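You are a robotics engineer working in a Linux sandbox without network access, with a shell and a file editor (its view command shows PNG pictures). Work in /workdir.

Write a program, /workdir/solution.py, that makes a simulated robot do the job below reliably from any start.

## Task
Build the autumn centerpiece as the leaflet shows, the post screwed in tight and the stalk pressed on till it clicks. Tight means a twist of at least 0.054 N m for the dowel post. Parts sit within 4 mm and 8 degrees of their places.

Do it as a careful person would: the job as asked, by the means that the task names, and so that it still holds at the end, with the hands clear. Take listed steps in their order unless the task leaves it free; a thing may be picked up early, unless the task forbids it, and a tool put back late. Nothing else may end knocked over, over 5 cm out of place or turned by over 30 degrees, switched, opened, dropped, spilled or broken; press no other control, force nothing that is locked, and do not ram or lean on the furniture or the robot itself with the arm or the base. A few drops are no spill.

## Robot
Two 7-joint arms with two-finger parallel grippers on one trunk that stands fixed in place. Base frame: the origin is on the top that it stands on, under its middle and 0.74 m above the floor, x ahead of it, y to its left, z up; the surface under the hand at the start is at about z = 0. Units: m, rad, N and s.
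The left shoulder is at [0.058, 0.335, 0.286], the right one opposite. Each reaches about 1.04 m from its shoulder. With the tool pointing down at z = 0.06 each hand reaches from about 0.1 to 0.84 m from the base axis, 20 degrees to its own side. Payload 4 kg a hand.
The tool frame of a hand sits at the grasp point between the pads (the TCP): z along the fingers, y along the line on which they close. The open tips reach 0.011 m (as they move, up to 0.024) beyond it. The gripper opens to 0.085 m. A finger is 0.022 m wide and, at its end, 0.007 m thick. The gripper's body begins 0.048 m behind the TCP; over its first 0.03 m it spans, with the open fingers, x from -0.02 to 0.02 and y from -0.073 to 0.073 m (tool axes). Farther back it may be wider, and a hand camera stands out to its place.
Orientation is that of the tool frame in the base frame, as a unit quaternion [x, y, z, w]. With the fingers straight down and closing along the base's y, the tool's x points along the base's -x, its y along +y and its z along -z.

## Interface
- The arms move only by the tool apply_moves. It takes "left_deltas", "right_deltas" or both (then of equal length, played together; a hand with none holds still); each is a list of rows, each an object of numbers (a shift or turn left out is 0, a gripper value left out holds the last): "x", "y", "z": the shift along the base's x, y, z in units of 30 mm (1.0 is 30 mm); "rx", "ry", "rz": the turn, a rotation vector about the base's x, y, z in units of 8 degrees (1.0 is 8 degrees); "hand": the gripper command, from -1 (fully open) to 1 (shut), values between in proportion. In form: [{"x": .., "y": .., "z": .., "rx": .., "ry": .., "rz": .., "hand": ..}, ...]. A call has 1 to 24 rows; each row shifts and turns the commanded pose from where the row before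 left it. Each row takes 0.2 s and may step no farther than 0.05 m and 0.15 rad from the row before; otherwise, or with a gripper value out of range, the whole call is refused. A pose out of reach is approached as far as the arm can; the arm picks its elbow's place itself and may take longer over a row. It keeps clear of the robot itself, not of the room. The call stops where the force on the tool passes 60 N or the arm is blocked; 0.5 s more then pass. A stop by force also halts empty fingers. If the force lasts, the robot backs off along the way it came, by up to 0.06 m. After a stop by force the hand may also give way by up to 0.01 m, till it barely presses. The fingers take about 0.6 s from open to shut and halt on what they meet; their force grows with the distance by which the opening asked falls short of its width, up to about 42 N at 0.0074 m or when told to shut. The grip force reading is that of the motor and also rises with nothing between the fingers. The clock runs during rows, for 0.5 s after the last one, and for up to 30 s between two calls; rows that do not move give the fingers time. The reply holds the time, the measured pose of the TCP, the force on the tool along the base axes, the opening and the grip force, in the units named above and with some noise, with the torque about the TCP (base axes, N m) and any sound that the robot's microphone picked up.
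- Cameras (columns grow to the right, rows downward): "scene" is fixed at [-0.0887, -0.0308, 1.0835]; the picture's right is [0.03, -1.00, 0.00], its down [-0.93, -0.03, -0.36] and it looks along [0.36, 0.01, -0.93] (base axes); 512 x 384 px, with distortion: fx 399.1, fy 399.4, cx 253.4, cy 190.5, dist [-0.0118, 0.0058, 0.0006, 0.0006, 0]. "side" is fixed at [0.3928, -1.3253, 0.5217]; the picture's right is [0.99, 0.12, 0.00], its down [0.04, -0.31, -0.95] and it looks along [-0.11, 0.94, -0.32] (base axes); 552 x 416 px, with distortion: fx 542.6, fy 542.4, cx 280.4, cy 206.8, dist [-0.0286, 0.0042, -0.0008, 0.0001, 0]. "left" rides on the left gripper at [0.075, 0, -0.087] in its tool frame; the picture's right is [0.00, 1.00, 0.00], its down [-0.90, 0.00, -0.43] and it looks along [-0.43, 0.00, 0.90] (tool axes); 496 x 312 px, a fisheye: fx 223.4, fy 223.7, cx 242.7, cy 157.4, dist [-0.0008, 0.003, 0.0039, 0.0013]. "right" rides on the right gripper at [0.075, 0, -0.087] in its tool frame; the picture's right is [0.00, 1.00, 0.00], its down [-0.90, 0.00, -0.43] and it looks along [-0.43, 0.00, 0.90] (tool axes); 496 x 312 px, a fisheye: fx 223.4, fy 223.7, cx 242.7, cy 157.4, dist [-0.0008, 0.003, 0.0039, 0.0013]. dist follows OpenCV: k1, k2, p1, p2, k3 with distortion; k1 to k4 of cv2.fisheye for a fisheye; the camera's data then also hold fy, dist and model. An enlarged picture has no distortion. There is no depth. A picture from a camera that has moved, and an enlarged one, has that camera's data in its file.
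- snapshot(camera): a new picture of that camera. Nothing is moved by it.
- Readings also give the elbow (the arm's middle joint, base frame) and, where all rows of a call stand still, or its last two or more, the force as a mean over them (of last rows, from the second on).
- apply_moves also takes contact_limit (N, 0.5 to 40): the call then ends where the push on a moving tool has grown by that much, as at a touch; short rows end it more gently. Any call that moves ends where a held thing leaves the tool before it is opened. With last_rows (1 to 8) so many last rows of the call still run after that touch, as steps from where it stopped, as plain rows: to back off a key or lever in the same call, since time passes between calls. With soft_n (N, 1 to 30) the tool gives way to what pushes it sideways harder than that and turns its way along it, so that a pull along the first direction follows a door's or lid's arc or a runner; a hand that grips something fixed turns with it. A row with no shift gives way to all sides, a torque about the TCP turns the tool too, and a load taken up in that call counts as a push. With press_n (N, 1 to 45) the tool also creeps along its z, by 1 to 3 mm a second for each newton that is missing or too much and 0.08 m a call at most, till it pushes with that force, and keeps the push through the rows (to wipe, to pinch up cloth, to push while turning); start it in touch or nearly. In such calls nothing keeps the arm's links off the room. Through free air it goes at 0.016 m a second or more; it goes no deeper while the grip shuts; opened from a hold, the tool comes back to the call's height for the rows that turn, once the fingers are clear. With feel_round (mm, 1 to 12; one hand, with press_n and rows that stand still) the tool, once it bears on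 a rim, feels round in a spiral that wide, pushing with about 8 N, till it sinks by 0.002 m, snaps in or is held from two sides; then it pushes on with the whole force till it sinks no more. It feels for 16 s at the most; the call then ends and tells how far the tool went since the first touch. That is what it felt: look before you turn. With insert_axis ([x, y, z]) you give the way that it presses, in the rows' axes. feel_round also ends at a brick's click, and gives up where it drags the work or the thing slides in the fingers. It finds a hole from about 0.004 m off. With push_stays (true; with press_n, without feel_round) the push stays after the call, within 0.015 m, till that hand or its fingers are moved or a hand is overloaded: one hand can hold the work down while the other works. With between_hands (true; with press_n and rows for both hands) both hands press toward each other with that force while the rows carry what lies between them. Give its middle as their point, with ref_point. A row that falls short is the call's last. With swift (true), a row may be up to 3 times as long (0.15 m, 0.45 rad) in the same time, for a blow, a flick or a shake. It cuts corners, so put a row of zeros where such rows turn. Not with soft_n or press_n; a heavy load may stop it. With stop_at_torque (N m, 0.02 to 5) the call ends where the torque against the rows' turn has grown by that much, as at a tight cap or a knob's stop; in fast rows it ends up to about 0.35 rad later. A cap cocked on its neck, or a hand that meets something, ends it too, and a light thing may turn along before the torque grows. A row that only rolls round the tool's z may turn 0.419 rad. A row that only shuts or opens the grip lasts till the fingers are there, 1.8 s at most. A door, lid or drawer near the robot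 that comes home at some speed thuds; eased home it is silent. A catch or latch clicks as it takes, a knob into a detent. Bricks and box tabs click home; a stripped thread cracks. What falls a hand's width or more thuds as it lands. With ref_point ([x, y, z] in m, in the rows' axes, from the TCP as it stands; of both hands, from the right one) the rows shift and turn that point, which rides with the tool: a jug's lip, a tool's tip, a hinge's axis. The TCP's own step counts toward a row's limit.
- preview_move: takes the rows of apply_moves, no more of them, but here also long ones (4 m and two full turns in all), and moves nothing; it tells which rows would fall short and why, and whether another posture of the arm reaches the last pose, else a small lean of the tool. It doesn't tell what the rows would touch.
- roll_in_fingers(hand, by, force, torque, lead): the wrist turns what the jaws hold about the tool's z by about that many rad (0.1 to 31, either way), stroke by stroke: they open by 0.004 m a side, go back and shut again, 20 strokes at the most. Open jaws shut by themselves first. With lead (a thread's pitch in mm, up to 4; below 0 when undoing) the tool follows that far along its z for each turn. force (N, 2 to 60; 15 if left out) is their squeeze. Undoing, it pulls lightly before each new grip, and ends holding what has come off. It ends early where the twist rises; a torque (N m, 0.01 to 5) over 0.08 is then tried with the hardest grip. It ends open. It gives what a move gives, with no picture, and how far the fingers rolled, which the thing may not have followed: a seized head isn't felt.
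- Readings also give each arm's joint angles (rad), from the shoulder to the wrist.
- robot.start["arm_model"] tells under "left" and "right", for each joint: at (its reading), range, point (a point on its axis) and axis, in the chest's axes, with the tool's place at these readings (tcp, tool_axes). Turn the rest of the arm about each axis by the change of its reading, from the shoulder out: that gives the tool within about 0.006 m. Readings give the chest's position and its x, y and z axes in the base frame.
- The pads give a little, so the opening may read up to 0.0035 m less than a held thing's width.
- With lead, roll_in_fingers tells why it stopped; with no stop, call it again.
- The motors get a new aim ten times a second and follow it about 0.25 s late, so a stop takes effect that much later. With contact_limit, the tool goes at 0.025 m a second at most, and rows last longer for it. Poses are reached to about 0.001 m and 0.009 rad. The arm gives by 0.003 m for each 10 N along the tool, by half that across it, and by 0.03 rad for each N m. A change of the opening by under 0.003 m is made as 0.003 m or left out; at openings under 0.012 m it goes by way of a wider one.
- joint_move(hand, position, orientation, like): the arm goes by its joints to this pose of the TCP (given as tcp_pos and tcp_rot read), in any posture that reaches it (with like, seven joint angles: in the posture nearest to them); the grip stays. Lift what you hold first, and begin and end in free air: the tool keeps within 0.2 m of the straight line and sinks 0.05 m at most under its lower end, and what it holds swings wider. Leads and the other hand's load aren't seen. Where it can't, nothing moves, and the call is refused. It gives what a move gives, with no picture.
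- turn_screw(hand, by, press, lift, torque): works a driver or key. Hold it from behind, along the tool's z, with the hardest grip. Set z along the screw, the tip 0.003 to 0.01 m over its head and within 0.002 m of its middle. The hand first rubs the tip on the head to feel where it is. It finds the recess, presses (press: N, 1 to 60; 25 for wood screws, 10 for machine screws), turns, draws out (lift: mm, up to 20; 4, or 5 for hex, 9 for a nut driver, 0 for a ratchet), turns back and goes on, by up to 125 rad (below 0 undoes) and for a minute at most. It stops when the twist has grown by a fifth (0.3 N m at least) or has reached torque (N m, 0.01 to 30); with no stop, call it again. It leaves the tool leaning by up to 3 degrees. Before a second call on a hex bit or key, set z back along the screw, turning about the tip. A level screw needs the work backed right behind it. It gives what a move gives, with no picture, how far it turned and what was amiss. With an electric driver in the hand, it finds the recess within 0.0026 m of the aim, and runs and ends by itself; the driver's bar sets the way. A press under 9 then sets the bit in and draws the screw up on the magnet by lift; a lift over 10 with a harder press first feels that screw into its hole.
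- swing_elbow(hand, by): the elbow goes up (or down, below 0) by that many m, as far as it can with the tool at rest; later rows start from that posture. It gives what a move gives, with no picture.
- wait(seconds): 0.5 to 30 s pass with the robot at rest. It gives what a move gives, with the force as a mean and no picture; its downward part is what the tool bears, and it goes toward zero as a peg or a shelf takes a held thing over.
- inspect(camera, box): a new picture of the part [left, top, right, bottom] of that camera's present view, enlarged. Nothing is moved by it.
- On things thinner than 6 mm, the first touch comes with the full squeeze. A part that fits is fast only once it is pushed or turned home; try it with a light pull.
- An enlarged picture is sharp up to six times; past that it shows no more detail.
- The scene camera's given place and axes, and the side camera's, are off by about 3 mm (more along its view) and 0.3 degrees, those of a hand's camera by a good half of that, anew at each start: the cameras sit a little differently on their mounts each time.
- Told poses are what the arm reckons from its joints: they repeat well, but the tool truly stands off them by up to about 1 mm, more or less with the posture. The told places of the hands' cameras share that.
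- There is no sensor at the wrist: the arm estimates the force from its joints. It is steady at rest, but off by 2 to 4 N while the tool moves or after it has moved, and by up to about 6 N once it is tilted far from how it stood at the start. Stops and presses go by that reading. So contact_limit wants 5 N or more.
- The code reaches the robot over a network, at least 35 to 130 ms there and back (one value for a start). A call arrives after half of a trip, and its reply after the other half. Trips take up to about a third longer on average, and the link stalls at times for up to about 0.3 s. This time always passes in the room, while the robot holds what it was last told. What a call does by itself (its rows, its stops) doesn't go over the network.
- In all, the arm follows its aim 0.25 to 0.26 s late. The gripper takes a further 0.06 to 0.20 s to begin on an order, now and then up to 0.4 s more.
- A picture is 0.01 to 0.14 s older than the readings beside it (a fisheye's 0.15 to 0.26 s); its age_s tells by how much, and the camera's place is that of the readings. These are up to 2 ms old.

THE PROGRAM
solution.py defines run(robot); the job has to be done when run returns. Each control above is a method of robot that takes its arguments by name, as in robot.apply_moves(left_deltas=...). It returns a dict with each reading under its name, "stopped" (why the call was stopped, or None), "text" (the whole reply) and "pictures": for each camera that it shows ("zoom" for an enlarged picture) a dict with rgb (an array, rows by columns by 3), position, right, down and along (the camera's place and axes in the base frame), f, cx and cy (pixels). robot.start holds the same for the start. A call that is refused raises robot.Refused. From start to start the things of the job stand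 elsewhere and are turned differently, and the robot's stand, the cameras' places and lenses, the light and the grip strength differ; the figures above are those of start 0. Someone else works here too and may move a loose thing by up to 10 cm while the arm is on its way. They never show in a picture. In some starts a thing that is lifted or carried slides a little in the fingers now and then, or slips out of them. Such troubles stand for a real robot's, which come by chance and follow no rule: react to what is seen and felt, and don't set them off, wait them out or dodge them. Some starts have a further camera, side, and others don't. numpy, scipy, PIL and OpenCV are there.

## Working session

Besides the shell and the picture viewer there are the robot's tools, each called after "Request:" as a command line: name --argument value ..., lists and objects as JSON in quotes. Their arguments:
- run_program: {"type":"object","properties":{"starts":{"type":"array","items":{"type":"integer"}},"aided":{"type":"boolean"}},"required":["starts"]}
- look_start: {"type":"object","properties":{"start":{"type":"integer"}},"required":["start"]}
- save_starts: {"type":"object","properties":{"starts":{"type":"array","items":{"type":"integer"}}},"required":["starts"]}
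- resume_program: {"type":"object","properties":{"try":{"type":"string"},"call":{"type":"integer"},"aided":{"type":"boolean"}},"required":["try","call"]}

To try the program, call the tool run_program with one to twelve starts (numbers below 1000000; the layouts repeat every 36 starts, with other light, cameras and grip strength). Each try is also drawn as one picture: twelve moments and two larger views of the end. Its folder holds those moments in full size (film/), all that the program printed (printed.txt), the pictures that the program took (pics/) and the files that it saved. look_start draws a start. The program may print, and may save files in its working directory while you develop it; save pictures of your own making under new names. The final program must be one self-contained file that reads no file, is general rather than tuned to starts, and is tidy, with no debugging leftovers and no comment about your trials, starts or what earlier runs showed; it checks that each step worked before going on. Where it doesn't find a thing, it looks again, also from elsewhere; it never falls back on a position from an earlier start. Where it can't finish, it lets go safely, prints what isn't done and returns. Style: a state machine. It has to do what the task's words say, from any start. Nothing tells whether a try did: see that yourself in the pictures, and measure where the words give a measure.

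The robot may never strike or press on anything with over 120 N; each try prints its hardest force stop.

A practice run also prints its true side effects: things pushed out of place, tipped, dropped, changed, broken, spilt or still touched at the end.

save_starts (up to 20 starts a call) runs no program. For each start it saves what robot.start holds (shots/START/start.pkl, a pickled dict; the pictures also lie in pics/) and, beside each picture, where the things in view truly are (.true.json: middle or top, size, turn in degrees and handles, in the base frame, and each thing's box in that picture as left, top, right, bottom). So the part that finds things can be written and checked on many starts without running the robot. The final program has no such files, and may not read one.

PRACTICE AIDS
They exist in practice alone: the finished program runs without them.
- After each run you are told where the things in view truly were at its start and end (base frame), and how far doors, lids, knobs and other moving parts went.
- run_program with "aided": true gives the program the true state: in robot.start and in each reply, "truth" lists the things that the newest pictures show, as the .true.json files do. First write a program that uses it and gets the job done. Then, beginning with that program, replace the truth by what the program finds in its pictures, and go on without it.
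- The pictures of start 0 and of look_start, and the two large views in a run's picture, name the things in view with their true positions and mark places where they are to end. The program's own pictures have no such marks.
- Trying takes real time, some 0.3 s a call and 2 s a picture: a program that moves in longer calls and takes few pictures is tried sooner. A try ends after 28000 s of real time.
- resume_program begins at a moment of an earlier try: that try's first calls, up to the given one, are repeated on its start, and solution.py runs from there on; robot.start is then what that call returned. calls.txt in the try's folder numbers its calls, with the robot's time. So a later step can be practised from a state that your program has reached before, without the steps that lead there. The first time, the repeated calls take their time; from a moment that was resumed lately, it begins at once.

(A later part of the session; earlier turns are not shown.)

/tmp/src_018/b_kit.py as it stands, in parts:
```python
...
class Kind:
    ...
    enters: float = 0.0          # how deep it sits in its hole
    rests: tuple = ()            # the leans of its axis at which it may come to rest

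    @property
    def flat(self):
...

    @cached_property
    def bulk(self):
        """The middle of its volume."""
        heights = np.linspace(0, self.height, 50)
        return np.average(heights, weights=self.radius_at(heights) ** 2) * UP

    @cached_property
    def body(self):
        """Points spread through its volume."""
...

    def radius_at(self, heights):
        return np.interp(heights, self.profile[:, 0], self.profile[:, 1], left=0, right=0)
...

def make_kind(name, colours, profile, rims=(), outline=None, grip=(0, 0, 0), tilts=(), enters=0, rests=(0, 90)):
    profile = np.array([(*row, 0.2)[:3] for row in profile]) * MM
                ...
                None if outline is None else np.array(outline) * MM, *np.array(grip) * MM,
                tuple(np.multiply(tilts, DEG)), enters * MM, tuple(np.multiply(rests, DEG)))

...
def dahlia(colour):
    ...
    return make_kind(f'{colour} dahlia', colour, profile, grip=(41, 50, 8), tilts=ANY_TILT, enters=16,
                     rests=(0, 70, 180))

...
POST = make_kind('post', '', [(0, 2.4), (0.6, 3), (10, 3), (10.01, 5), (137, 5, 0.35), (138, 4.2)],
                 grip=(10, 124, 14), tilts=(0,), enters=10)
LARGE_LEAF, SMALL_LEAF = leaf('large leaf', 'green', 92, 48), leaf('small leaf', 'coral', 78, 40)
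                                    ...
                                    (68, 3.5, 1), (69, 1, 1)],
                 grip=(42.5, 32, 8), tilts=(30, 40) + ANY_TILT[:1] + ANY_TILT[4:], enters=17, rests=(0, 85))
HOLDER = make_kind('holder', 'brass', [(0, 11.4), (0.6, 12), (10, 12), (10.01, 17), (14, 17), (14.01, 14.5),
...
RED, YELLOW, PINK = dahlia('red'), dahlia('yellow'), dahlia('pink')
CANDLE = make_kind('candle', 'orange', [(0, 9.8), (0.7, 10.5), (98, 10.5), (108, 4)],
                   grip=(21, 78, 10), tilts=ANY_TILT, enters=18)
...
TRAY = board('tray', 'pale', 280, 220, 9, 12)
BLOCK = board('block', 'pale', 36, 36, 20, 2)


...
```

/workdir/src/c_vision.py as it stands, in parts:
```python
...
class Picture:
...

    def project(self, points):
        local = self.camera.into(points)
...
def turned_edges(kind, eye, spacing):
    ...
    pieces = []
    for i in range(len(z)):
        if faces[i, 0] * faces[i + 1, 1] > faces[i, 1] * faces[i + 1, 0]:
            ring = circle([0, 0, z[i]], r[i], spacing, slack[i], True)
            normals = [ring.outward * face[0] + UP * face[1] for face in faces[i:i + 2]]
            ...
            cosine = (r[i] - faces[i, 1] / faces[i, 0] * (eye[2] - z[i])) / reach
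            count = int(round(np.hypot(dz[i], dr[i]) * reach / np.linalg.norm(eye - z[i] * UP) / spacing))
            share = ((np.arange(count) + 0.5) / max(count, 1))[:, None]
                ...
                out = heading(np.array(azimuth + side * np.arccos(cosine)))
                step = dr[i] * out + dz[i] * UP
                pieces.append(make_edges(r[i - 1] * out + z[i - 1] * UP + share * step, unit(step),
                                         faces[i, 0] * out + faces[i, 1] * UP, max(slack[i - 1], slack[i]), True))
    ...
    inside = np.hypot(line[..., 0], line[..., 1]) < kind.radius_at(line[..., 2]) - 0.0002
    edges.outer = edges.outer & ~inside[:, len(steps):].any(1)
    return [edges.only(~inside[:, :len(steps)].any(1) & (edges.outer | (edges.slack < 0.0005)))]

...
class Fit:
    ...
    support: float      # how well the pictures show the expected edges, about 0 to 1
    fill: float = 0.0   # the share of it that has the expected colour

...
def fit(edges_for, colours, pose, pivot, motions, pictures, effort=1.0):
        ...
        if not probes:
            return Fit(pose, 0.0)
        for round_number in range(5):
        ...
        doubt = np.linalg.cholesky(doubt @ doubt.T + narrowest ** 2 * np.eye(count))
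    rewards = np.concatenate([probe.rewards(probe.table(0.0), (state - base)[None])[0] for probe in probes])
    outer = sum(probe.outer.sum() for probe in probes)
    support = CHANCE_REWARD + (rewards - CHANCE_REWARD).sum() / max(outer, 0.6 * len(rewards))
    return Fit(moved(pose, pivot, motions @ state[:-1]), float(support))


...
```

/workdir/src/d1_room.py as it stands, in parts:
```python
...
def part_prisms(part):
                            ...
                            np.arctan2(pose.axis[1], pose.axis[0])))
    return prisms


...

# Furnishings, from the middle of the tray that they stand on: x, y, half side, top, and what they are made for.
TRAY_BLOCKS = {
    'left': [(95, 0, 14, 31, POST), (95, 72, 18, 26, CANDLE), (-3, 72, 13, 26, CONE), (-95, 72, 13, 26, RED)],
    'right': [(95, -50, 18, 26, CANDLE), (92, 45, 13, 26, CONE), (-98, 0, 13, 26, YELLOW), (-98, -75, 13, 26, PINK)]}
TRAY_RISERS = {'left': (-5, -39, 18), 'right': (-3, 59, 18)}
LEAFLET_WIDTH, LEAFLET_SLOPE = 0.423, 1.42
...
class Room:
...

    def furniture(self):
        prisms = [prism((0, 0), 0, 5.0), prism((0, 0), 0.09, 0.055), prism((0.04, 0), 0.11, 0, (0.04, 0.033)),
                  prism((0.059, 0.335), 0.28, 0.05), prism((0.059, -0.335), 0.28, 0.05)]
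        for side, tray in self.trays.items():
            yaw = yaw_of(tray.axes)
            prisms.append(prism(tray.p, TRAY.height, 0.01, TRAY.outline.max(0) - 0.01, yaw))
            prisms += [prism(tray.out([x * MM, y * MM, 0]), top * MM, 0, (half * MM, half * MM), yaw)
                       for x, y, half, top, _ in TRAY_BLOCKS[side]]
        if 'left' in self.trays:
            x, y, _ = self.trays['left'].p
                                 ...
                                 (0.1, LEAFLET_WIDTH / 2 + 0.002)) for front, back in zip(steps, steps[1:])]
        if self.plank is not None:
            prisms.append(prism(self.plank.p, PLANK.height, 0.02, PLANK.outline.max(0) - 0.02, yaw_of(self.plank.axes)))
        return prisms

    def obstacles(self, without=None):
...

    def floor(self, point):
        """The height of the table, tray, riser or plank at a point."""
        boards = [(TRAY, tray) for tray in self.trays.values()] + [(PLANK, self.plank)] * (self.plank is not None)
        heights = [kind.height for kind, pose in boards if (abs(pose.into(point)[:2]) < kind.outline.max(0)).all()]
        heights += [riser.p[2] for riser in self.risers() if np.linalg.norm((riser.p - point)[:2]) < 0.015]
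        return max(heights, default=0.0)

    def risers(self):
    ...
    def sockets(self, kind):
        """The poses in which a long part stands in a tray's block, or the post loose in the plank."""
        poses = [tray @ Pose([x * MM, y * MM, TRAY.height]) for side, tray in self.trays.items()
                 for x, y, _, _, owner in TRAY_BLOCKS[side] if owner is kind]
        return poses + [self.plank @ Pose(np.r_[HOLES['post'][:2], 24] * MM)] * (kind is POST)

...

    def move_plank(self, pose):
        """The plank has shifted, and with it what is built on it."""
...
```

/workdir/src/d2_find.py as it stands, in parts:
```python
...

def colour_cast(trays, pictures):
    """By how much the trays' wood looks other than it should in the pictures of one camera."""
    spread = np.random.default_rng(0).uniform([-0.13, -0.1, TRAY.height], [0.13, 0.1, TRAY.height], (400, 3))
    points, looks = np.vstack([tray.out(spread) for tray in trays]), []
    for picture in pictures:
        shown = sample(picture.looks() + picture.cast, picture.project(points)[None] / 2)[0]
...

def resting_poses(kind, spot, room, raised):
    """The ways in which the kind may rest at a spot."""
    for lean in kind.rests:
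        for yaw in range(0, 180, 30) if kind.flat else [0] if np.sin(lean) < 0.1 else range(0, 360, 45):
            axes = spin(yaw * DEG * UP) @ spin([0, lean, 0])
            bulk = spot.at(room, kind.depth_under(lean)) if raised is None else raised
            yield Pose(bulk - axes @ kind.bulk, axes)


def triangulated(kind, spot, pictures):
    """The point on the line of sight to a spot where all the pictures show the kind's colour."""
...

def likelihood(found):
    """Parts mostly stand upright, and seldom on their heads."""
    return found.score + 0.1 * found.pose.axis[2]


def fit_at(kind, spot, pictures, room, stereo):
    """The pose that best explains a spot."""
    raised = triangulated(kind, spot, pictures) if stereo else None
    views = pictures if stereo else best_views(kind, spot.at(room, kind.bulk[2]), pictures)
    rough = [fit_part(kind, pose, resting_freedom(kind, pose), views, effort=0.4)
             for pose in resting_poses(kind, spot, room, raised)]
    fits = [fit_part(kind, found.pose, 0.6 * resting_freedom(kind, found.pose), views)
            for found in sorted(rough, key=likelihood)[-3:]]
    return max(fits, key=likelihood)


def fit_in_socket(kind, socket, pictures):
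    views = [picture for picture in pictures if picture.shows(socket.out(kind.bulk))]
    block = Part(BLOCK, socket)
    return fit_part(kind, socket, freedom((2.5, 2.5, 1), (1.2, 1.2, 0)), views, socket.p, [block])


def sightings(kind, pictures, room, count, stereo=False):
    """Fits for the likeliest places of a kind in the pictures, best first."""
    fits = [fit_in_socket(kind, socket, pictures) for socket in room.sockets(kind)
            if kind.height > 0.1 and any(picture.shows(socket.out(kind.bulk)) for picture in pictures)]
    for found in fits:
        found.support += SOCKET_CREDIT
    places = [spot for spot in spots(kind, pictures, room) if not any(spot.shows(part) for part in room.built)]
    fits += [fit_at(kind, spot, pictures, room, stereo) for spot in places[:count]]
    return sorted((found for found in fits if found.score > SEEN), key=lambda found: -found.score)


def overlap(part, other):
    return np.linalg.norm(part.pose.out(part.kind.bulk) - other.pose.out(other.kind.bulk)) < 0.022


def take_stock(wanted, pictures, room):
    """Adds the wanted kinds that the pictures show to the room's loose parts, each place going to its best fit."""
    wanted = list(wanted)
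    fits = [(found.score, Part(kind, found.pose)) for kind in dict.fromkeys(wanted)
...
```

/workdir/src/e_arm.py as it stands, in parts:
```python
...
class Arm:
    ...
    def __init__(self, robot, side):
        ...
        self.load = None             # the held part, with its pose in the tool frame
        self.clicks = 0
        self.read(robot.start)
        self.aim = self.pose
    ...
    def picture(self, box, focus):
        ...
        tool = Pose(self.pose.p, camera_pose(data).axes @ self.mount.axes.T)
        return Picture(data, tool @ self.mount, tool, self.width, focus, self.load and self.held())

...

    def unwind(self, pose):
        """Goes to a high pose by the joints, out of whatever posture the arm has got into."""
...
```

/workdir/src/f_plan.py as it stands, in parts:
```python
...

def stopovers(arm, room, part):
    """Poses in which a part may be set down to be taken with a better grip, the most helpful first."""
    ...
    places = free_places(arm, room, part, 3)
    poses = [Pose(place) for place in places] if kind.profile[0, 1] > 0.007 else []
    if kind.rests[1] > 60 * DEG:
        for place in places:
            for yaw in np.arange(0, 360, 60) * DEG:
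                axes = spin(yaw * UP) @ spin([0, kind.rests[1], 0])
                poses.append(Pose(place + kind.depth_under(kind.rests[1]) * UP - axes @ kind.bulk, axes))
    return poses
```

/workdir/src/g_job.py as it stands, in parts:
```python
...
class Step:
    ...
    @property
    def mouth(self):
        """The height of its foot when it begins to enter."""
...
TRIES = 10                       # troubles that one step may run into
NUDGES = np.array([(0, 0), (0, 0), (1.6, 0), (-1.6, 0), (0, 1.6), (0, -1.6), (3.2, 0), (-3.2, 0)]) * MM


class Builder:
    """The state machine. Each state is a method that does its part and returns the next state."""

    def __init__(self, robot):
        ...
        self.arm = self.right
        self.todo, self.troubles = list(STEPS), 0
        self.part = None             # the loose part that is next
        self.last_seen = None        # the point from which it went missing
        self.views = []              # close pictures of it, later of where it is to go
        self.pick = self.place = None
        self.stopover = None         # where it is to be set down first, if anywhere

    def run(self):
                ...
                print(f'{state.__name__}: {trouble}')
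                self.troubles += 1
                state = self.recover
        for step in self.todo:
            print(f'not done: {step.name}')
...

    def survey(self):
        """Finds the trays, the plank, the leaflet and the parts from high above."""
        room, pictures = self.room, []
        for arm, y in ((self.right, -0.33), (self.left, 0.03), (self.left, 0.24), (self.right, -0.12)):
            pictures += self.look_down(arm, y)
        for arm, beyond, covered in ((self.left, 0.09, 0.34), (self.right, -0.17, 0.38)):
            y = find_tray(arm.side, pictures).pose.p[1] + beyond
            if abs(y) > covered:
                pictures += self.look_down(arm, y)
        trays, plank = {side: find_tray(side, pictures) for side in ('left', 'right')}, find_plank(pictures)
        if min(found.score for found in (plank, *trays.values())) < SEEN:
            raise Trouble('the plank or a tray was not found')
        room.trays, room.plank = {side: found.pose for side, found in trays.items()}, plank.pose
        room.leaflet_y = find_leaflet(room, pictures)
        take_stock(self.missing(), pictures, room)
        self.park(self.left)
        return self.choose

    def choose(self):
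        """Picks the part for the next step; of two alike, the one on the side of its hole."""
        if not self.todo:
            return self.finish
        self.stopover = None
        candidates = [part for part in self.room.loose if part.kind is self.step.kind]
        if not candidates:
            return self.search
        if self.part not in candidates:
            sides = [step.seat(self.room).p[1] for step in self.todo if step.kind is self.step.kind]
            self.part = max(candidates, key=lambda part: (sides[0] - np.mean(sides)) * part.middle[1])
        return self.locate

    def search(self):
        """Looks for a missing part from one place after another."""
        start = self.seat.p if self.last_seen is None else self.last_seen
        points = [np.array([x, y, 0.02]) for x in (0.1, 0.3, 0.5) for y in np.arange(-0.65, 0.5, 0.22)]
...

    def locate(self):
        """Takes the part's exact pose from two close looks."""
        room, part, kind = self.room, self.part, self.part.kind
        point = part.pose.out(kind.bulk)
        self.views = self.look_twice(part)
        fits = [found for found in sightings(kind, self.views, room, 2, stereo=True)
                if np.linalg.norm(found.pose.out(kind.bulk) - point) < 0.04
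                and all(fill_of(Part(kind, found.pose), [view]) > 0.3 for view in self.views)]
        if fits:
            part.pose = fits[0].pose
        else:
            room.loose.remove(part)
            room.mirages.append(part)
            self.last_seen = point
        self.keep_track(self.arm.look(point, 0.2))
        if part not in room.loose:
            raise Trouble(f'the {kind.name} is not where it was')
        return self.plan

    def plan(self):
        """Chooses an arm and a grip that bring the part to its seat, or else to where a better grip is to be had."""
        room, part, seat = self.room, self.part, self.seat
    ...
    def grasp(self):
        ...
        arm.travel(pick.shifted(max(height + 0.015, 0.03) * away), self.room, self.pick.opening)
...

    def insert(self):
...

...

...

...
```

View /workdir/m.png

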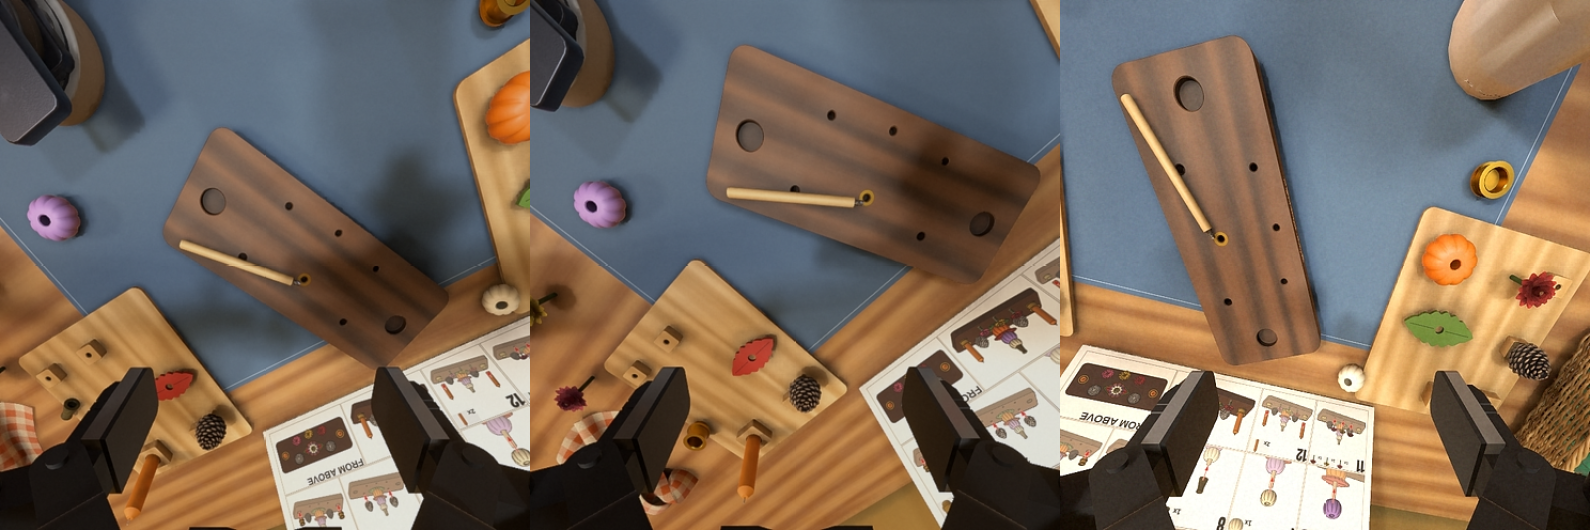

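```bash
cd /workdir; cat /tmp/label.out | tail -16; cat /tmp/train.out; python3 - <<'E'
import re
def sub(f,a,b,n=1):
    s=open('src/'+f).read(); assert s.count(a)>=1,(f,a); assert n==0 or s.count(a)==n,(f,a,s.count(a)); open('src/'+f,'w').write(s.replace(a,b))
# ---- kit
sub('b_kit.py',"""    rests: tuple = ()            # the leans of its axis at which it may come to rest
""","""    rests: tuple = ()            # the leans of its axis at which it may come to rest
    peg: float = 0.0             # the length of a peg of another colour at its foot
""")
sub('b_kit.py',"""    def radius_at(self, heights):""","""    @cached_property
    def skin(self):
        \"\"\"The points of its surface that it may rest on.\"\"\"
        if self.flat:
            return np.vstack([np.c_[self.outline, np.zeros(len(self.outline))], [0, 0, 0]])
        return np.vstack([z * UP + r * heading(np.arange(16) * np.pi / 8) for z, r, _ in self.profile])

    def radius_at(self, heights):""")
sub('b_kit.py',"""def make_kind(name, colours, profile, rims=(), outline=None, grip=(0, 0, 0), tilts=(), enters=0, rests=(0, 90)):""",
"""def make_kind(name, colours, profile, rims=(), outline=None, grip=(0, 0, 0), tilts=(), enters=0, rests=(0, 90), peg=0):""")
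sub('b_kit.py',"enters * MM, tuple(np.multiply(rests, DEG)))","enters * MM, tuple(np.multiply(rests, DEG)), peg * MM)")
sub('b_kit.py',"rests=(0, 70, 180))","rests=(0, 70, 180), peg=38)")
sub('b_kit.py',"tilts=(0,), enters=10)","tilts=(0,), enters=10, peg=10)")
sub('b_kit.py',"""grip=(42.5, 32, 8), tilts=(30, 40) + ANY_TILT[:1] + ANY_TILT[4:], enters=17, rests=(0, 85))""",
"""grip=(42.5, 32, 8), tilts=(30, 20, 40, 46, 55, 65, 10, 0) + ANY_TILT[6:], enters=17, rests=(0, 85),
                 peg=17)""")
sub('b_kit.py',"[(0, 9.8), (0.7, 10.5), (98, 10.5), (108, 4)],","[(0, 9.8), (0.7, 10.5), (98, 10.5), (108, 4), (108.01, 0.6), (116, 0.6)],")
sub('b_kit.py',"BLOCK = board('block', 'pale', 36, 36, 20, 2)\n","""POST_BLOCK, CANDLE_BLOCK, PEG_BLOCK = (board('block', 'pale', side, side, height, 1)
                                       for side, height in ((28, 22), (36, 19), (26, 17)))
""")
# ---- vision
sub('c_vision.py',"""    for i in range(len(z)):
        if faces[i, 0]""","""    for i in range(len(z)):
        step = min(spacing, kind.peg / 20) if z[i] <= kind.peg > 0 else spacing
        if faces[i, 0]""")
sub('c_vision.py',"ring = circle([0, 0, z[i]], r[i], spacing, slack[i], True)","ring = circle([0, 0, z[i]], r[i], step, slack[i], True)")
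sub('c_vision.py',"np.linalg.norm(eye - z[i] * UP) / spacing))","np.linalg.norm(eye - z[i] * UP) / step))")
sub('c_vision.py',"""                step = dr[i] * out + dz[i] * UP
                pieces.append(make_edges(r[i - 1] * out + z[i - 1] * UP + share * step, unit(step),""","""                flank = dr[i] * out + dz[i] * UP
                pieces.append(make_edges(r[i - 1] * out + z[i - 1] * UP + share * flank, unit(flank),""")
sub('c_vision.py',"""    edges.outer = edges.outer & ~inside[:, len(steps):].any(1)
""","""    edges.outer = edges.outer & ~inside[:, len(steps):].any(1) & (edges.points[:, 2] > 1.0001 * kind.peg - 1e-7)
""")
sub('c_vision.py',"""    fill: float = 0.0   # the share""","""    weakest: float      # the same for the picture that shows them worst
    fill: float = 0.0   # the share""")
sub('c_vision.py',"return Fit(pose, 0.0)","return Fit(pose, 0.0, 0.0)")
sub('c_vision.py',"""    rewards = np.concatenate([probe.rewards(probe.table(0.0), (state - base)[None])[0] for probe in probes])
    outer = sum(probe.outer.sum() for probe in probes)
    support = CHANCE_REWARD + (rewards - CHANCE_REWARD).sum() / max(outer, 0.6 * len(rewards))
    return Fit(moved(pose, pivot, motions @ state[:-1]), float(support))
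""","""    gains = np.array([(probe.rewards(probe.table(0.0), (state - base)[None]) - CHANCE_REWARD).sum() for probe in probes])
    lines = np.array([max(probe.outer.sum(), 0.6 * probe.count) for probe in probes])
    return Fit(moved(pose, pivot, motions @ state[:-1]), CHANCE_REWARD + gains.sum() / lines.sum(),
               CHANCE_REWARD + (gains / lines).min())
""")
# ---- room
sub('d1_room.py',"""# Furnishings, from the middle of the tray that they stand on: x, y, half side, top, and what they are made for.
TRAY_BLOCKS = {
    'left': [(95, 0, 14, 31, POST), (95, 72, 18, 26, CANDLE), (-3, 72, 13, 26, CONE), (-95, 72, 13, 26, RED)],
    'right': [(95, -50, 18, 26, CANDLE), (92, 45, 13, 26, CONE), (-98, 0, 13, 26, YELLOW), (-98, -75, 13, 26, PINK)]}
""","""# What the trays carry, from their middles.
TRAY_BLOCKS = {'left': [(95, 0, POST_BLOCK), (95, 72, CANDLE_BLOCK), (-3, 72, PEG_BLOCK), (-95, 72, PEG_BLOCK)],
               'right': [(95, -50, CANDLE_BLOCK), (92, 45, PEG_BLOCK), (-98, 0, PEG_BLOCK), (-98, -75, PEG_BLOCK)]}
""")
sub('d1_room.py',"""        for side, tray in self.trays.items():
            yaw = yaw_of(tray.axes)
            prisms.append(prism(tray.p, TRAY.height, 0.01, TRAY.outline.max(0) - 0.01, yaw))
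            prisms += [prism(tray.out([x * MM, y * MM, 0]), top * MM, 0, (half * MM, half * MM), yaw)
                       for x, y, half, top, _ in TRAY_BLOCKS[side]]
""","""        for part in self.boards() + self.blocks():
            half = part.kind.outline.max(0)
            corner = half[1] - part.kind.outline[0, 1]
            top = part.pose.p[2] + part.kind.height
            prisms.append(prism(part.pose.p, top, corner, half - corner, yaw_of(part.pose.axes)))
""")
sub('d1_room.py',"""        if self.plank is not None:
            prisms.append(prism(self.plank.p, PLANK.height, 0.02, PLANK.outline.max(0) - 0.02, yaw_of(self.plank.axes)))
        return prisms
""","""        return prisms
""")
sub('d1_room.py',"""    def furniture(self):""","""    def boards(self):
        return [Part(TRAY, tray) for tray in self.trays.values()] + [Part(PLANK, self.plank)] * (self.plank is not None)

    def blocks(self):
        return [Part(kind, tray @ Pose([x * MM, y * MM, TRAY.height]))
                for side, tray in self.trays.items() for x, y, kind in TRAY_BLOCKS[side]]

    def furniture(self):""")
sub('d1_room.py',"""    def floor(self, point):
        \"\"\"The height of the table, tray, riser or plank at a point.\"\"\"
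        boards = [(TRAY, tray) for tray in self.trays.values()] + [(PLANK, self.plank)] * (self.plank is not None)
        heights = [kind.height for kind, pose in boards if (abs(pose.into(point)[:2]) < kind.outline.max(0)).all()]
        heights += [riser.p[2] for riser in self.risers() if np.linalg.norm((riser.p - point)[:2]) < 0.015]
        return max(heights, default=0.0)
""","""    def floor(self, points):
        \"\"\"The height of the table, tray, riser or plank at one point or many.\"\"\"
        heights = [part.kind.height * (abs(part.pose.into(points)[..., :2]) < part.kind.outline.max(0)).all(-1)
                   for part in self.boards()]
        heights += [riser.p[2] * (np.linalg.norm((points - riser.p)[..., :2], axis=-1) < 0.015)
                    for riser in self.risers()]
        return np.max(heights, axis=0)

    def gap_under(self, part):
        \"\"\"How far a part floats over the floor, or sinks into it. The boards' edges aren't known exactly.\"\"\"
        points = part.pose.out(part.kind.skin)
        floors = np.array([self.floor(points + nudge) for nudge in 0.004 * heading(np.arange(4) * np.pi / 2)])
        return max((points[:, 2] - floors.max(0)).min(), (floors.min(0) - points[:, 2]).max(), 0.0)
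""")
sub('d1_room.py',"""        poses = [tray @ Pose([x * MM, y * MM, TRAY.height]) for side, tray in self.trays.items()
                 for x, y, _, _, owner in TRAY_BLOCKS[side] if owner is kind]
        return""","""        block_kind = {POST: POST_BLOCK, CANDLE: CANDLE_BLOCK}.get(kind)
        poses = [block.pose for block in self.blocks() if block.kind is block_kind]
        return""")
sub('d1_room.py',"""    def move_plank(self, pose):""","""    def blockers(self, kind, point):
        \"\"\"What may hide a part of a kind at a point; a loose part at the very point is taken for the same thing.\"\"\"
        loose = [part for part in self.loose if np.linalg.norm(part.pose.out(part.kind.bulk) - point) > 0.022]
        return [part for part in self.blocks() + [Part(PLANK, self.plank)] + self.built + loose
                if part.kind is not kind and np.linalg.norm(part.middle - point) < part.kind.size + kind.size + 0.06]

    def in_view(self, part, picture):
        \"\"\"The share of a part that a picture should show.\"\"\"
        eye, body = picture.camera.p, part.pose.out(part.kind.body)
        shown = picture.shows(body)
        for other in self.blockers(part.kind, part.pose.out(part.kind.bulk)):
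            shown &= ~other.covers(eye, body)
        return shown.mean() * (not self.hidden(eye, part.middle))

    def move_plank(self, pose):""")
# ---- find
s=open('src/d2_find.py').read()
a=s.index('def resting_poses'); b=s.index('def triangulated')
s=s[:a]+'''def resting_poses(kind, spot, room, raised):
    """The ways in which the kind may rest at a spot; at a known height it may also lean on something."""
    for lean in kind.rests if raised is None or kind.flat else kind.rests + (45 * DEG, 135 * DEG):
        for yaw in range(0, 180, 30) if kind.flat else [0] if np.sin(lean) < 0.1 else range(0, 360, 45):
            axes = spin(yaw * DEG * UP) @ spin([0, lean, 0])
            bulk = spot.at(room, kind.depth_under(lean)) if raised is None else raised
            yield Pose(bulk - axes @ kind.bulk, axes)


'''+s[b:]
a=s.index('def likelihood')
s=s[:a]+'''def likelihood(found):
    """Parts mostly stand quite upright, and seldom on their heads."""
    return found.score + 0.1 * found.pose.axis[2] + 0.04 * (abs(found.pose.axis[2]) > np.cos(1.5 * DEG))


def fit_resting(kind, pose, motions, pictures, room, effort=1.0):
    """A fit that counts for less where nothing would bear the part."""
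    found = fit_part(kind, pose, motions, pictures, blockers=room.blockers(kind, pose.out(kind.bulk)), effort=effort)
    found.support -= np.interp(room.gap_under(Part(kind, found.pose)), (0.003, 0.008), (0, 0.15))
    return found


def best_fit(kind, guesses, pictures, room, shift=3.5):
    """Tries the guesses roughly, and the best of them well."""
    rough = [fit_resting(kind, pose, resting_freedom(kind, pose, shift), pictures, room, 0.4) for pose in guesses]
    poses = [found.pose for found in sorted(rough, key=likelihood)[-3:]]
    fits = [fit_resting(kind, pose, 0.6 * resting_freedom(kind, pose), pictures, room) for pose in poses]
    for pose in [pose for pose in poses if abs(pose.axis[2]) > 0.97][-1:]:
        axes = leaning(pose.axis * np.sign(pose.axis[2])).T @ pose.axes
        level = Pose(pose.out(kind.bulk) - axes @ kind.bulk, axes)
        fits.append(fit_resting(kind, level, freedom((2, 2, 2), (0.5, 0.5, 4 * kind.flat)), pictures, room))
    return max(fits, key=likelihood)


def fit_at(kind, spot, pictures, room, stereo):
    """The pose that best explains a spot."""
    raised = triangulated(kind, spot, pictures) if stereo else None
    views = pictures if stereo else best_views(kind, spot.at(room, kind.bulk[2]), pictures)
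    return best_fit(kind, resting_poses(kind, spot, room, raised), views, room)


def fit_in_socket(kind, socket, pictures, room):
    views = [picture for picture in pictures if picture.shows(socket.out(kind.bulk))]
    found = fit_part(kind, socket, freedom((2.5, 2.5, 1), (1.2, 1.2, 0)), views, socket.p, room.blockers(kind, socket.p))
    found.support += SOCKET_CREDIT
    return found


def light_bars(picture, room, count):
    """Where a picture shows a light bar of the post's size on the table: middles and directions, likeliest first."""
    grid = 0.002
    xs, ys = np.meshgrid(*(np.arange(-0.3, 0.3, grid) + middle for middle in picture.focus[:2]), indexing='ij')
    points = np.dstack([xs, ys, np.full_like(xs, 0.018)])
    light = cv2.GaussianBlur(picture.tones[..., 2], (0, 0), 0.4 * grid * picture.scale(picture.focus))
    light, shown = sample(light, picture.project(points)), picture.shows(points)
    yaws, span, matches = np.arange(0, 180, 3) * DEG, grid * np.arange(-48, 49), []
    for yaw in yaws:
        along = abs(np.add.outer(span * np.cos(yaw), span * np.sin(yaw)))
        across = np.add.outer(-span * np.sin(yaw), span * np.cos(yaw))
        aside = 0.0055 / grid * np.array([-np.sin(yaw), np.cos(yaw)])
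        flanks = [ndimage.shift(light, step * aside, order=1, mode='nearest') for step in (1, -1, 1.4, -1.4)]
        ridge = np.clip(light - np.maximum(np.minimum(*flanks[::2]), np.minimum(*flanks[1::2])), -0.1, 0.25) * shown
        template = np.maximum(1 - abs(across) / grid, 0) * np.where(along < 0.06, 1, -1.0 * (0.075 < along))
        matches.append(cv2.filter2D(ridge, -1, template.astype(np.float32), borderType=cv2.BORDER_CONSTANT))
    match, bars = np.max(matches, 0), []
    peaks = np.argwhere((match > 4) & (match == ndimage.maximum_filter(match, 21)))
    for row, column in sorted(peaks, key=lambda peak: -match[tuple(peak)]):
        middle = Spot(0, picture, picture.project(points[row, column])).at(room, POST.radius)
        if len(bars) < count and not room.hidden(picture.camera.p, middle):
            bars.append((middle, heading(yaws[np.argmax([one[row, column] for one in matches])])))
    return bars


def fit_lying_post(middle, direction, pictures, room):
    """Either way round; its stud tells them apart."""
    guesses = [Pose(middle - way * POST.bulk[2], leaning(way)) for way in (direction, -direction)]
    return max((best_fit(POST, [guess], pictures, room, 5) for guess in guesses), key=lambda found: found.score)


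def sightings(kind, pictures, room, count, stereo=False):
    """Fits for the likeliest places of a kind in the pictures, best first."""
    fits = [fit_in_socket(kind, socket, pictures, room) for socket in room.sockets(kind)
            if any(picture.shows(socket.out(kind.bulk)) for picture in pictures)]
    if kind is POST and all(found.score < SEEN + SOCKET_CREDIT for found in fits):
        fits += [fit_lying_post(*bar, pictures if stereo else [picture], room)
                 for picture in pictures for bar in light_bars(picture, room, count)]
    places = [spot for spot in spots(kind, pictures, room) if not any(spot.shows(part) for part in room.built)]
    fits += [fit_at(kind, spot, pictures, room, stereo) for spot in places[:count]]
    return sorted((found for found in fits if found.score > SEEN), key=lambda found: -found.score)


def overlap(part, other):
    return np.linalg.norm(part.pose.out(part.kind.bulk) - other.pose.out(other.kind.bulk)) < 0.022


def take_stock(wanted, pictures, room):
    """Adds the wanted kinds that the pictures show to the room's loose parts, each place going to its best fit."""
    wanted, settled = list(wanted), list(room.built)
    fits = [(found.score, Part(kind, found.pose)) for kind in dict.fromkeys(wanted)
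            for found in sightings(kind, pictures, room, wanted.count(kind) + 1)]
    for score, part in sorted(fits, key=lambda pair: -pair[0]):
        alike = [other for other in room.loose + room.mirages if other.kind is part.kind]
        if part.kind in wanted and not any(overlap(part, other) for other in settled + alike):
            rivals = [other for other in room.loose if overlap(part, other)]
            if all(best_fit(other.kind, [other.pose], pictures, room).score < score - 0.1 for other in rivals):
                wanted.remove(part.kind)
                room.loose = [other for other in room.loose if other not in rivals] + [part]
                settled.append(part)
'''
open('src/d2_find.py','w').write(s)
E
```

```text
runs/018_start9 {'left': array([-0.05, -0.02,  0.03,  0.  ]), 'right': array([-0.03, -0.03,  0.13,  0.  ])}
coral 264 36028 [ 0.61  0.61  4.84 -3.55] [0.16 0.1  0.32 0.74]
lilac 278 40096 [-0.02  0.42  4.75 -2.96] [0.16 0.08 0.4  0.62]
pink 158 21610 [ 0.43  0.78  4.11 -1.98] [0.13 0.18 0.51 0.58]
brass 469 64000 [ 1.36 -0.29  4.53 -2.53] [0.46 0.25 0.58 0.66]
yellow 234 32090 [ 1.14 -0.29  4.17 -1.84] [0.24 0.18 0.52 0.57]
walnut 618 61534 [ 0.35  0.11  4.71 -3.91] [0.11 0.02 0.29 0.63]
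pale 939 93348 [ 0.51 -0.02  5.21 -4.  ] [0.12 0.03 0.28 0.66]
other 1203 359108 [ 0.04 -0.01  4.85 -4.09] [0.4  0.05 0.29 0.49]
scales 425 60834 [ 0.4   0.09  4.05 -1.36] [0.12 0.09 0.59 0.51]
orange 803 116228 [ 1.36 -0.08  4.84 -3.33] [0.33 0.23 0.39 0.71]
paper 57 11400 [ 0.14  0.01  5.38 -4.13] [0.06 0.02 0.24 0.71]
green 458 64252 [ 0.43 -0.42  4.73 -3.13] [0.18 0.12 0.49 0.83]
cream 293 42312 [ 0.29 -0.01  5.34 -2.86] [0.13 0.03 0.33 0.67]
red 173 24206 [ 0.73  0.74  3.88 -2.01] [0.15 0.22 0.49 0.57]
olive 152 32316 [ 0.57 -0.08  4.22 -2.66] [0.16 0.09 0.48 0.65]
0.41076049557852695
0.3403013484715402
other   other 0.89 pale 0.06 walnut 0.03 paper 0.01
paper   paper 0.87 cream 0.05 other 0.04 walnut 0.02
pale    pale 0.79 other 0.14 cream 0.04 olive 0.01
walnut  walnut 0.81 other 0.13 scales 0.03 paper 0.02
green   green 0.95 olive 0.02 yellow 0.01 brass 0.01
coral   coral 0.87 red 0.05 orange 0.04 pink 0.02
orange  orange 0.82 other 0.06 coral 0.04 brass 0.04
lilac   lilac 0.95 pink 0.01 other 0.01 pale 0.01
cream   cream 0.61 pale 0.16 paper 0.11 olive 0.05
olive   olive 0.81 pale 0.06 cream 0.04 yellow 0.03
scales  scales 0.85 walnut 0.06 yellow 0.02 green 0.01
brass   brass 0.72 yellow 0.16 orange 0.03 cream 0.02
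red     red 0.75 pink 0.11 coral 0.06 orange 0.02
yellow  yellow 0.74 brass 0.16 olive 0.03 scales 0.02
pink    pink 0.84 red 0.11 coral 0.02 lilac 0.01
```

```bash
cd /workdir; cat > dev/ed.py <<'E'
def sub(f,a,b,n=1):
    s=open('/workdir/src/'+f).read(); assert s.count(a)>=1,(f,a); assert n==0 or s.count(a)==n,(f,a,s.count(a)); open('/workdir/src/'+f,'w').write(s.replace(a,b))
def between(f,a,b,new):
    """replaces from a up to (not including) b"""
    s=open('/workdir/src/'+f).read(); i=s.index(a); j=s.index(b,i+1) if b else len(s); open('/workdir/src/'+f,'w').write(s[:i]+new+s[j:])
E
python3 - <<'E'
import sys; sys.path.insert(0,'dev')
from ed import *
sub('c_vision.py',"""    edges.outer = edges.outer & ~inside[:, len(steps):].any(1) & (edges.points[:, 2] > 1.0001 * kind.peg - 1e-7)
""","""    on_peg = (edges.points[:, 2] <= kind.peg) & (kind.peg > 0)
    edges.outer = edges.outer & ~inside[:, len(steps):].any(1) & ~on_peg
""")
sub('c_vision.py',"""    def project(self, points):""","""    def recast(self, cast):
        self.cast, self.shares = cast, None

    def project(self, points):""")
sub('e_arm.py',"""        self.clicks = 0
""","""        self.cast = 0.0              # of its camera's colours
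        self.clicks = 0
""")
sub('e_arm.py',"focus, self.load and self.held())","focus, self.load and self.held(), self.cast)")
sub('e_arm.py',"""    def unwind(self, pose):""","""    def tangled(self):
        \"\"\"Whether the arm has got far from the posture that its routes count on.\"\"\"
        return abs(self.joints - self.posture(self.pose.p, self.pose.axes).joints()).max() > 1.3

    def unwind(self, pose):""")
g='g_job.py'
between(g,"    def survey(self):","    def choose(self):",'''    def survey(self):
        """Finds the trays, the plank, the leaflet and the parts from high above."""
        room, shots = self.room, {self.left: [], self.right: []}
        for arm, y in ((self.right, -0.33), (self.left, 0.03), (self.left, 0.24), (self.right, -0.12)):
            shots[arm] += self.look_down(arm, y)
        for arm, beyond, covered in ((self.left, 0.09, 0.34), (self.right, -0.17, 0.38)):
            y = find_tray(arm.side, shots[self.left] + shots[self.right]).pose.p[1] + beyond
            if abs(y) > covered:
                shots[arm] += self.look_down(arm, y)
        pictures = shots[self.left] + shots[self.right]
        for arm in shots:
            arm.cast = colour_cast(find_tray(arm.side, pictures).pose, shots[arm])
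            for picture in shots[arm]:
                picture.recast(arm.cast)
        trays, plank = {arm.side: find_tray(arm.side, pictures) for arm in shots}, find_plank(pictures)
        if min(found.score for found in (plank, *trays.values())) < SEEN:
            raise Trouble('the plank or a tray was not found')
        room.trays, room.plank = {side: found.pose for side, found in trays.items()}, plank.pose
        room.leaflet_y = find_leaflet(room, pictures)
        take_stock(self.missing(), pictures, room)
        self.park(self.left)
        return self.choose

    def resurvey(self):
        """Finds the plank anew when a hole or the post wasn't where it should be."""
        room, arm = self.room, self.arm
        pictures = [picture for by in (-0.12, 0.04) for picture in self.look_down(arm, room.plank.p[1] + by * arm.sign)]
        found = find_plank(pictures)
        if found.score > SEEN:
            reversed_ = found.pose.axes[:, 0] @ room.plank.axes[:, 0] < 0
            room.move_plank(found.pose @ Pose([0, 0, 0], spin(np.pi * reversed_ * UP)))
        return self.carry

''')
sub('d2_find.py',"""def colour_cast(trays, pictures):
    \"\"\"By how much the trays' wood looks other than it should in the pictures of one camera.\"\"\"
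    spread = np.random.default_rng(0).uniform([-0.13, -0.1, TRAY.height], [0.13, 0.1, TRAY.height], (400, 3))
    points, looks = np.vstack([tray.out(spread) for tray in trays]), []
""","""def colour_cast(tray, pictures):
    \"\"\"By how much a tray's wood looks other than it should in the pictures of one camera.\"\"\"
    spread = np.random.default_rng(0).uniform([-0.13, -0.1, TRAY.height], [0.13, 0.1, TRAY.height], (400, 3))
    points, looks = tray.out(spread), []
""")
between(g,"    def locate(self):","    def plan(self):",'''    def locate(self):
        """Takes the part's exact pose from two close looks."""
        room, part, kind = self.room, self.part, self.part.kind
        point = part.pose.out(kind.bulk)
        self.views = self.look_twice(part)
        fits = sightings(kind, self.views, room, 2, stereo=True) + [best_fit(kind, [part.pose], self.views, room)]
        fits = [found for found in fits if np.linalg.norm(found.pose.out(kind.bulk) - point) < 0.04
                and found.score > SEEN and self.borne_out(kind, found)]
        if fits:
            part.pose = max(fits, key=likelihood).pose
            self.steady = self.troubles > 0 and np.linalg.norm(part.pose.out(kind.bulk) - point) < 0.002
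        else:
            room.loose.remove(part)
            room.mirages.append(part)
            self.last_seen = point
        self.keep_track(self.arm.look(point, 0.2))
        if part not in room.loose:
            raise Trouble(f'the {kind.name} is not where it was')
        return self.plan

''')
between(g,"        view = arm.look(part.middle, kind.size + 0.012)","        arm.go(pick.shifted(0.014 * away)",'''        view, blockers = arm.look(part.middle, kind.size + 0.012), self.room.blockers(kind, part.pose.out(kind.bulk))
        if self.room.in_view(part, view) > 0.4 and not self.steady:
            now = fit_part(kind, part.pose, freedom((3, 3, 0.7)), [view], blockers=blockers)
            if now.score < SEEN - 0.1 or np.linalg.norm(now.pose.p - part.pose.p) > 0.004:
                raise Trouble(f'the {kind.name} has moved')
            motions = 0.25 * resting_freedom(kind, part.pose)
            pose = fit_part(kind, part.pose, motions, self.views + [view], blockers=blockers).pose
            pick, part.pose = pick.shifted(pose.out(kind.grip_at * UP) - part.pose.out(kind.grip_at * UP)), pose
''')
between(g,"    def insert(self):","    def screw(self):",'''    def insert(self):
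        """Feels for the hole; where the part lands on the rim it looks again and tries a little to one side."""
        arm, step = self.arm, self.step
        arm.clicks = 0
        self.views.append(self.see_load())
        self.see_guide(1.5)
        for attempt, (along, across) in enumerate(NUDGES):
            entry = self.entry()
            sideways = unit(entry.axes[:, 1] * [1, 1, 0])
            entry = arm.dock(entry.shifted(across * sideways + along * np.cross(UP, sideways)), 0.004, arm.load.pose.p)
            self.push(entry.raised(-0.009), 0.0015, TOUCH if step.kind.peg and attempt < 2 else PUSH)
            depth = step.mouth - arm.held().pose.p[2]
            if depth > 0.005:
                return self.press if step.kind is STALK else self.lower
            self.views.append(self.see_load(standing=step.guide is not POST and depth > -0.006))
            self.see_guide(1.5)
            arm.go(arm.aim.raised(0.008))
        raise Trouble(f'the {step.kind.name} does not go in')

    def lower(self):
        """Guides the part down till it sits."""
        arm, step = self.arm, self.step
        level = step.foot + self.place.drop
        for gap, pace in ((0.004, 0.005), (-0.004 if step.kind.enters else 0.0, 0.002)):
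            down = level + gap - arm.held().pose.p[2]
            if down < -0.001 and self.push(arm.aim.raised(down), pace, PUSH):
                break
        if arm.held().pose.p[2] - level > 0.0055:
            raise Trouble(f'the {step.kind.name} sticks on its way down')
        if step.kind is not POST:
            return self.release
        return self.screw if arm.pose.axis[2] < -np.cos(3 * DEG) else self.leave

''')
between(g,"    def recover(self):","    def finish(self):",'''    def recover(self):
        """Gets the hand clear after a trouble, and takes up the step again or gives up."""
        arm, room = self.arm, self.room
        arm.call('wait', seconds=1.0)
        lost = arm.load is not None and not self.holds_it()
        if lost:
            self.last_seen, arm.load = arm.held().middle, None
        arm.slide(arm.clear_of(room, arm.pose), 0.015)
        if room.plank is None:
            return self.survey if self.troubles <= TRIES else None
        for hand in (arm, arm.other):
            if hand.tangled():
                hand.unwind(self.parking(hand).raised(0.09))
        if self.troubles > TRIES:
            self.stopover = arm.load and self.resting_place()
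            return self.finish if arm.load is None else self.carry
        if lost and self.stopover is None and np.linalg.norm((self.last_seen - self.seat.p)[:2]) < 0.01:
            return self.check if self.step.kind not in (POST, STALK) else self.choose
        if arm.load is None:
            return self.choose
        return self.resurvey if isinstance(self.trouble, PlankMoved) else self.carry

''')
sub(g,"""                self.troubles += 1
                state = self.recover
""","""                self.trouble, self.troubles = trouble, self.troubles + 1
                state = self.recover
""")
sub(g,"""        self.todo, self.troubles = list(STEPS), 0
""","""        self.todo, self.random = list(STEPS), np.random.default_rng(0)
        self.trouble, self.troubles = None, 0      # the last one, and how many there were in this step
""")
sub(g,"""        self.last_seen = None        # the point from which it went missing
""","""        self.steady = False          # whether a second close look found it unmoved
        self.last_seen = None        # the point from which it went missing
""")
sub(g,"""class Builder:
""","""class PlankMoved(Trouble):
    \"\"\"What a part is to enter wasn't seen at its place.\"\"\"


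class Builder:
""")
sub(g,"NUDGES = np.array([(0, 0), (0, 0), (1.6, 0), (-1.6, 0), (0, 1.6), (0, -1.6), (3.2, 0), (-3.2, 0)]) * MM",
"NUDGES = np.array([(0, 0), (0, 0), (0, 0), (1.5, 0), (-1.5, 0), (0, 1.5), (0, -1.5), (3, 0), (-3, 0)]) * MM")
between(g,"    def keep_track(self, picture):","    def look_down(",'''    def keep_track(self, picture):
        """Forgets loose parts that are gone from where the picture shows their places, and looks for missing ones."""
        room = self.room
        for part in list(room.loose):
            if room.in_view(part, picture) > 0.9 and fill_of(part, [picture]) < 0.15:
                if fit_resting(part.kind, part.pose, freedom((2, 2, 2)), [picture], room).support < 0.8:
                    room.loose.remove(part)
        take_stock(self.missing(), [picture], room)

    def borne_out(self, kind, found):
        """Whether each of the close pictures shows the part, by its colour or by its edges."""
        fill = min(fill_of(Part(kind, found.pose), [view]) for view in self.views)
        return found.weakest + 0.6 * fill > SEEN - 0.05 and (fill > 0.3 or found.weakest > 0.85)

''')
between(g,"    def look_twice(self, part):","    def use(self, arm):",'''    def look_twice(self, part):
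        """Two close pictures of a part from a stride apart."""
        point, views = part.pose.out(part.kind.bulk), []
        leans = np.array([30, 15, 42, 0]) * DEG
        viewpoint = (self.viewpoint(point, 0.18 + part.kind.size, leans, STRIDE, part)
                     or self.viewpoint(point, 0.28 + part.kind.size, leans, STRIDE, part))
        if viewpoint is None:
            raise Trouble(f'there is no place from which to look at the {part.kind.name}')
        for side in (1, -1):
            self.arm.travel(viewpoint.shifted(side * STRIDE * viewpoint.axes[:, 1]), self.room, OPEN)
            views.append(self.arm.look(point, part.kind.size + 0.018))
        return views

    def parking(self, arm):
        """Out on the arm's own side, high above the table."""
        return Pose([0.33, self.room.trays[arm.side].p[1] + 0.15 * arm.sign, 0.27], tool_axes(arm.sign * 90 * DEG))

    def park(self, arm):
        if np.linalg.norm(arm.pose.p - self.parking(arm).p) > 0.01:
            arm.travel(self.parking(arm), self.room)

''')
sub(g,"""        ways = [way for way in ways if way.cost < limit]
""","""        ways = sorted((way for way in ways if way.cost < limit),
                      key=lambda way: way.cost + max(self.troubles - 1, 0) * self.random.random())
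""")
sub(g,"""        \"\"\"Takes the best plan within a cost that the arm can follow, if there is one.\"\"\"""",
"""        \"\"\"Takes the best plan within a cost that the arm can follow; after troubles it varies its choice.\"\"\"""")
between(g,"    def push(self, target, step, force):","    def see_seated(",'''    def push(self, target, step, force):
        """Moves the held part toward a target. Returns whether it met that force on the way."""
        reply = self.arm.slide(target, step, contact_limit=force)
        if not self.holds_it() or 'left the tool' in (reply['stopped'] or ''):
            raise Trouble(f'the {self.arm.load.kind.name} has slipped')
        return bool(reply['stopped'])

    def see_load(self, standing=False):
        """Looks how the part lies in the fingers; it may be known to stand on its hole's rim. Returns the picture."""
        arm, kind = self.arm, self.arm.load.kind
        view = arm.look(arm.held().middle, kind.size + 0.02)
        guess, pivot = view.tool @ arm.load.pose, view.tool.out([0, 0, fingertip(arm.width) - kind.grip_depth])

        def refit(rise, level, upright, turn):
            free = Rotation.from_matrix(view.tool.axes).apply([0, 1, 0])
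            axes = np.c_[unit(np.cross(free, UP)), unit(free * [1, 1, 0]), UP]
            motions = np.c_[freedom((level, 0.5, upright), axes=axes),
                            freedom(turn=(turn, turn, turn * kind.flat), axes=guess.axes)]
            return fit_part(kind, guess.raised(rise), motions, [view], pivot, effort=1.5)
        if standing:
            best = refit(self.step.mouth + self.rim_offset - guess.p[2], 0.8, 0.3, 4)
        else:
            fits = [(refit(*sizes), handicap) for *sizes, handicap in (
                (0, 0.8, 0.8, 1.5, 0), (-0.003, 0.8, 1.5, 1.5, 0.03), (0, 3, 3, 6, 0.1), (0, 8, 8, 15, 0.18))]
            best = max(fits, key=lambda pair: pair[0].score - pair[1])[0]
        if best.support < 0.5:
            raise Trouble(f'the {kind.name} is not seen in the fingers')
        arm.load.pose = view.tool.inverse() @ best.pose
        return view

    def see_guide(self, doubt):
        """Finds what the part is to enter in the close pictures, and moves the plank's pose along with it."""
        room, kind, mouth = self.room, self.step.guide, self.mouth()
        guides = [part for part in room.built + room.boards() if part.kind is kind]
        guide = min(guides, key=lambda part: np.linalg.norm(part.middle - mouth))
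        motions = freedom((doubt, doubt, 0.8), (0, 0, 0.25 * doubt * kind.flat))
        views = self.views[:2] + self.views[2:][-1:]
        found = fit_part(kind, guide.pose, motions, views, mouth, self.blockers(guide), 1.5)
        if found.support < 0.5:
            raise PlankMoved(f'the {kind.name} is not where it was')
        self.rim_offset = found.pose.p[2] - guide.pose.p[2]
        room.move_plank(found.pose @ guide.pose.inverse() @ room.plank)

    def blockers(self, subject):
        return [part for part in self.room.built + [Part(PLANK, self.room.plank)] if part.kind is not subject.kind]

''')
sub(g,"""            free = Rotation.from_matrix(view.tool.axes).apply([0, 1, 0])
            axes = np.c_[unit(np.cross(free, UP)), unit(free * [1, 1, 0]), UP]
            motions = np.c_[freedom((level, 0.5, upright), axes=axes),""","""            motions = np.c_[freedom((level, 0.5, upright), axes=spin(yaw_of(view.tool.axes) * UP)),""")
sub(g,"""        self.pick = self.place = None
""","""        self.rim_offset = 0.0        # how much higher than it is the hand's camera sees that place
        self.pick = self.place = None
""")
# set-down poses
between('f_plan.py',"    poses = [Pose(place) for place in places] if kind.profile[0, 1] > 0.007 else []",None,'''    poses = [Pose(place) for place in places] if kind.profile[0, 1] > 0.007 else []
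    for lean in [kind.rests[1]] * int(kind.rests[1] > 60 * DEG) + [40 * DEG, 135 * DEG] * anyhow:
        for place in places:
            for yaw in np.arange(0, 360, 60) * DEG:
                axes = spin(yaw * UP) @ spin([0, lean, 0])
                poses.append(Pose(place + kind.depth_under(lean) * UP - axes @ kind.bulk, axes))
    return poses
''')
between('f_plan.py',"def stopovers(arm, room, part):","    poses = [Pose(place) for place in places]",'''def stopovers(arm, room, part, anyhow=False):
    """Poses in which a part may be set down to be taken with a better grip; if need be, ones in which it tips over."""
    kind, places = part.kind, free_places(arm, room, part, 3)
    if kind.flat:
        risers = [riser for riser in room.risers()
                  if all(np.linalg.norm(other.middle - riser.p) > 0.06 for other in room.loose if other is not part)]
        return risers + [Pose(place + 0.012 * UP, spin(yaw * UP)) for place in places * anyhow for yaw in (0, np.pi / 2)]
''')
between(g,"    def resting_place(self):","    def mouth(self):",'''    def resting_place(self):
        poses = [pose for pose in stopovers(self.arm, self.room, self.arm.held(), anyhow=True) if self.places_for(pose)]
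        if not poses:
            raise Trouble(f'there is no place to set the {self.arm.load.kind.name} down')
        return poses[0] if self.stopover is None else poses[self.random.integers(len(poses))]

''')
E
grep -n "yaw_of" src/a_geo.py -A2
```

```text
54:def yaw_of(axes):
55-    return np.arctan2(-axes[..., 0, 1], axes[..., 1, 1])
56-
```

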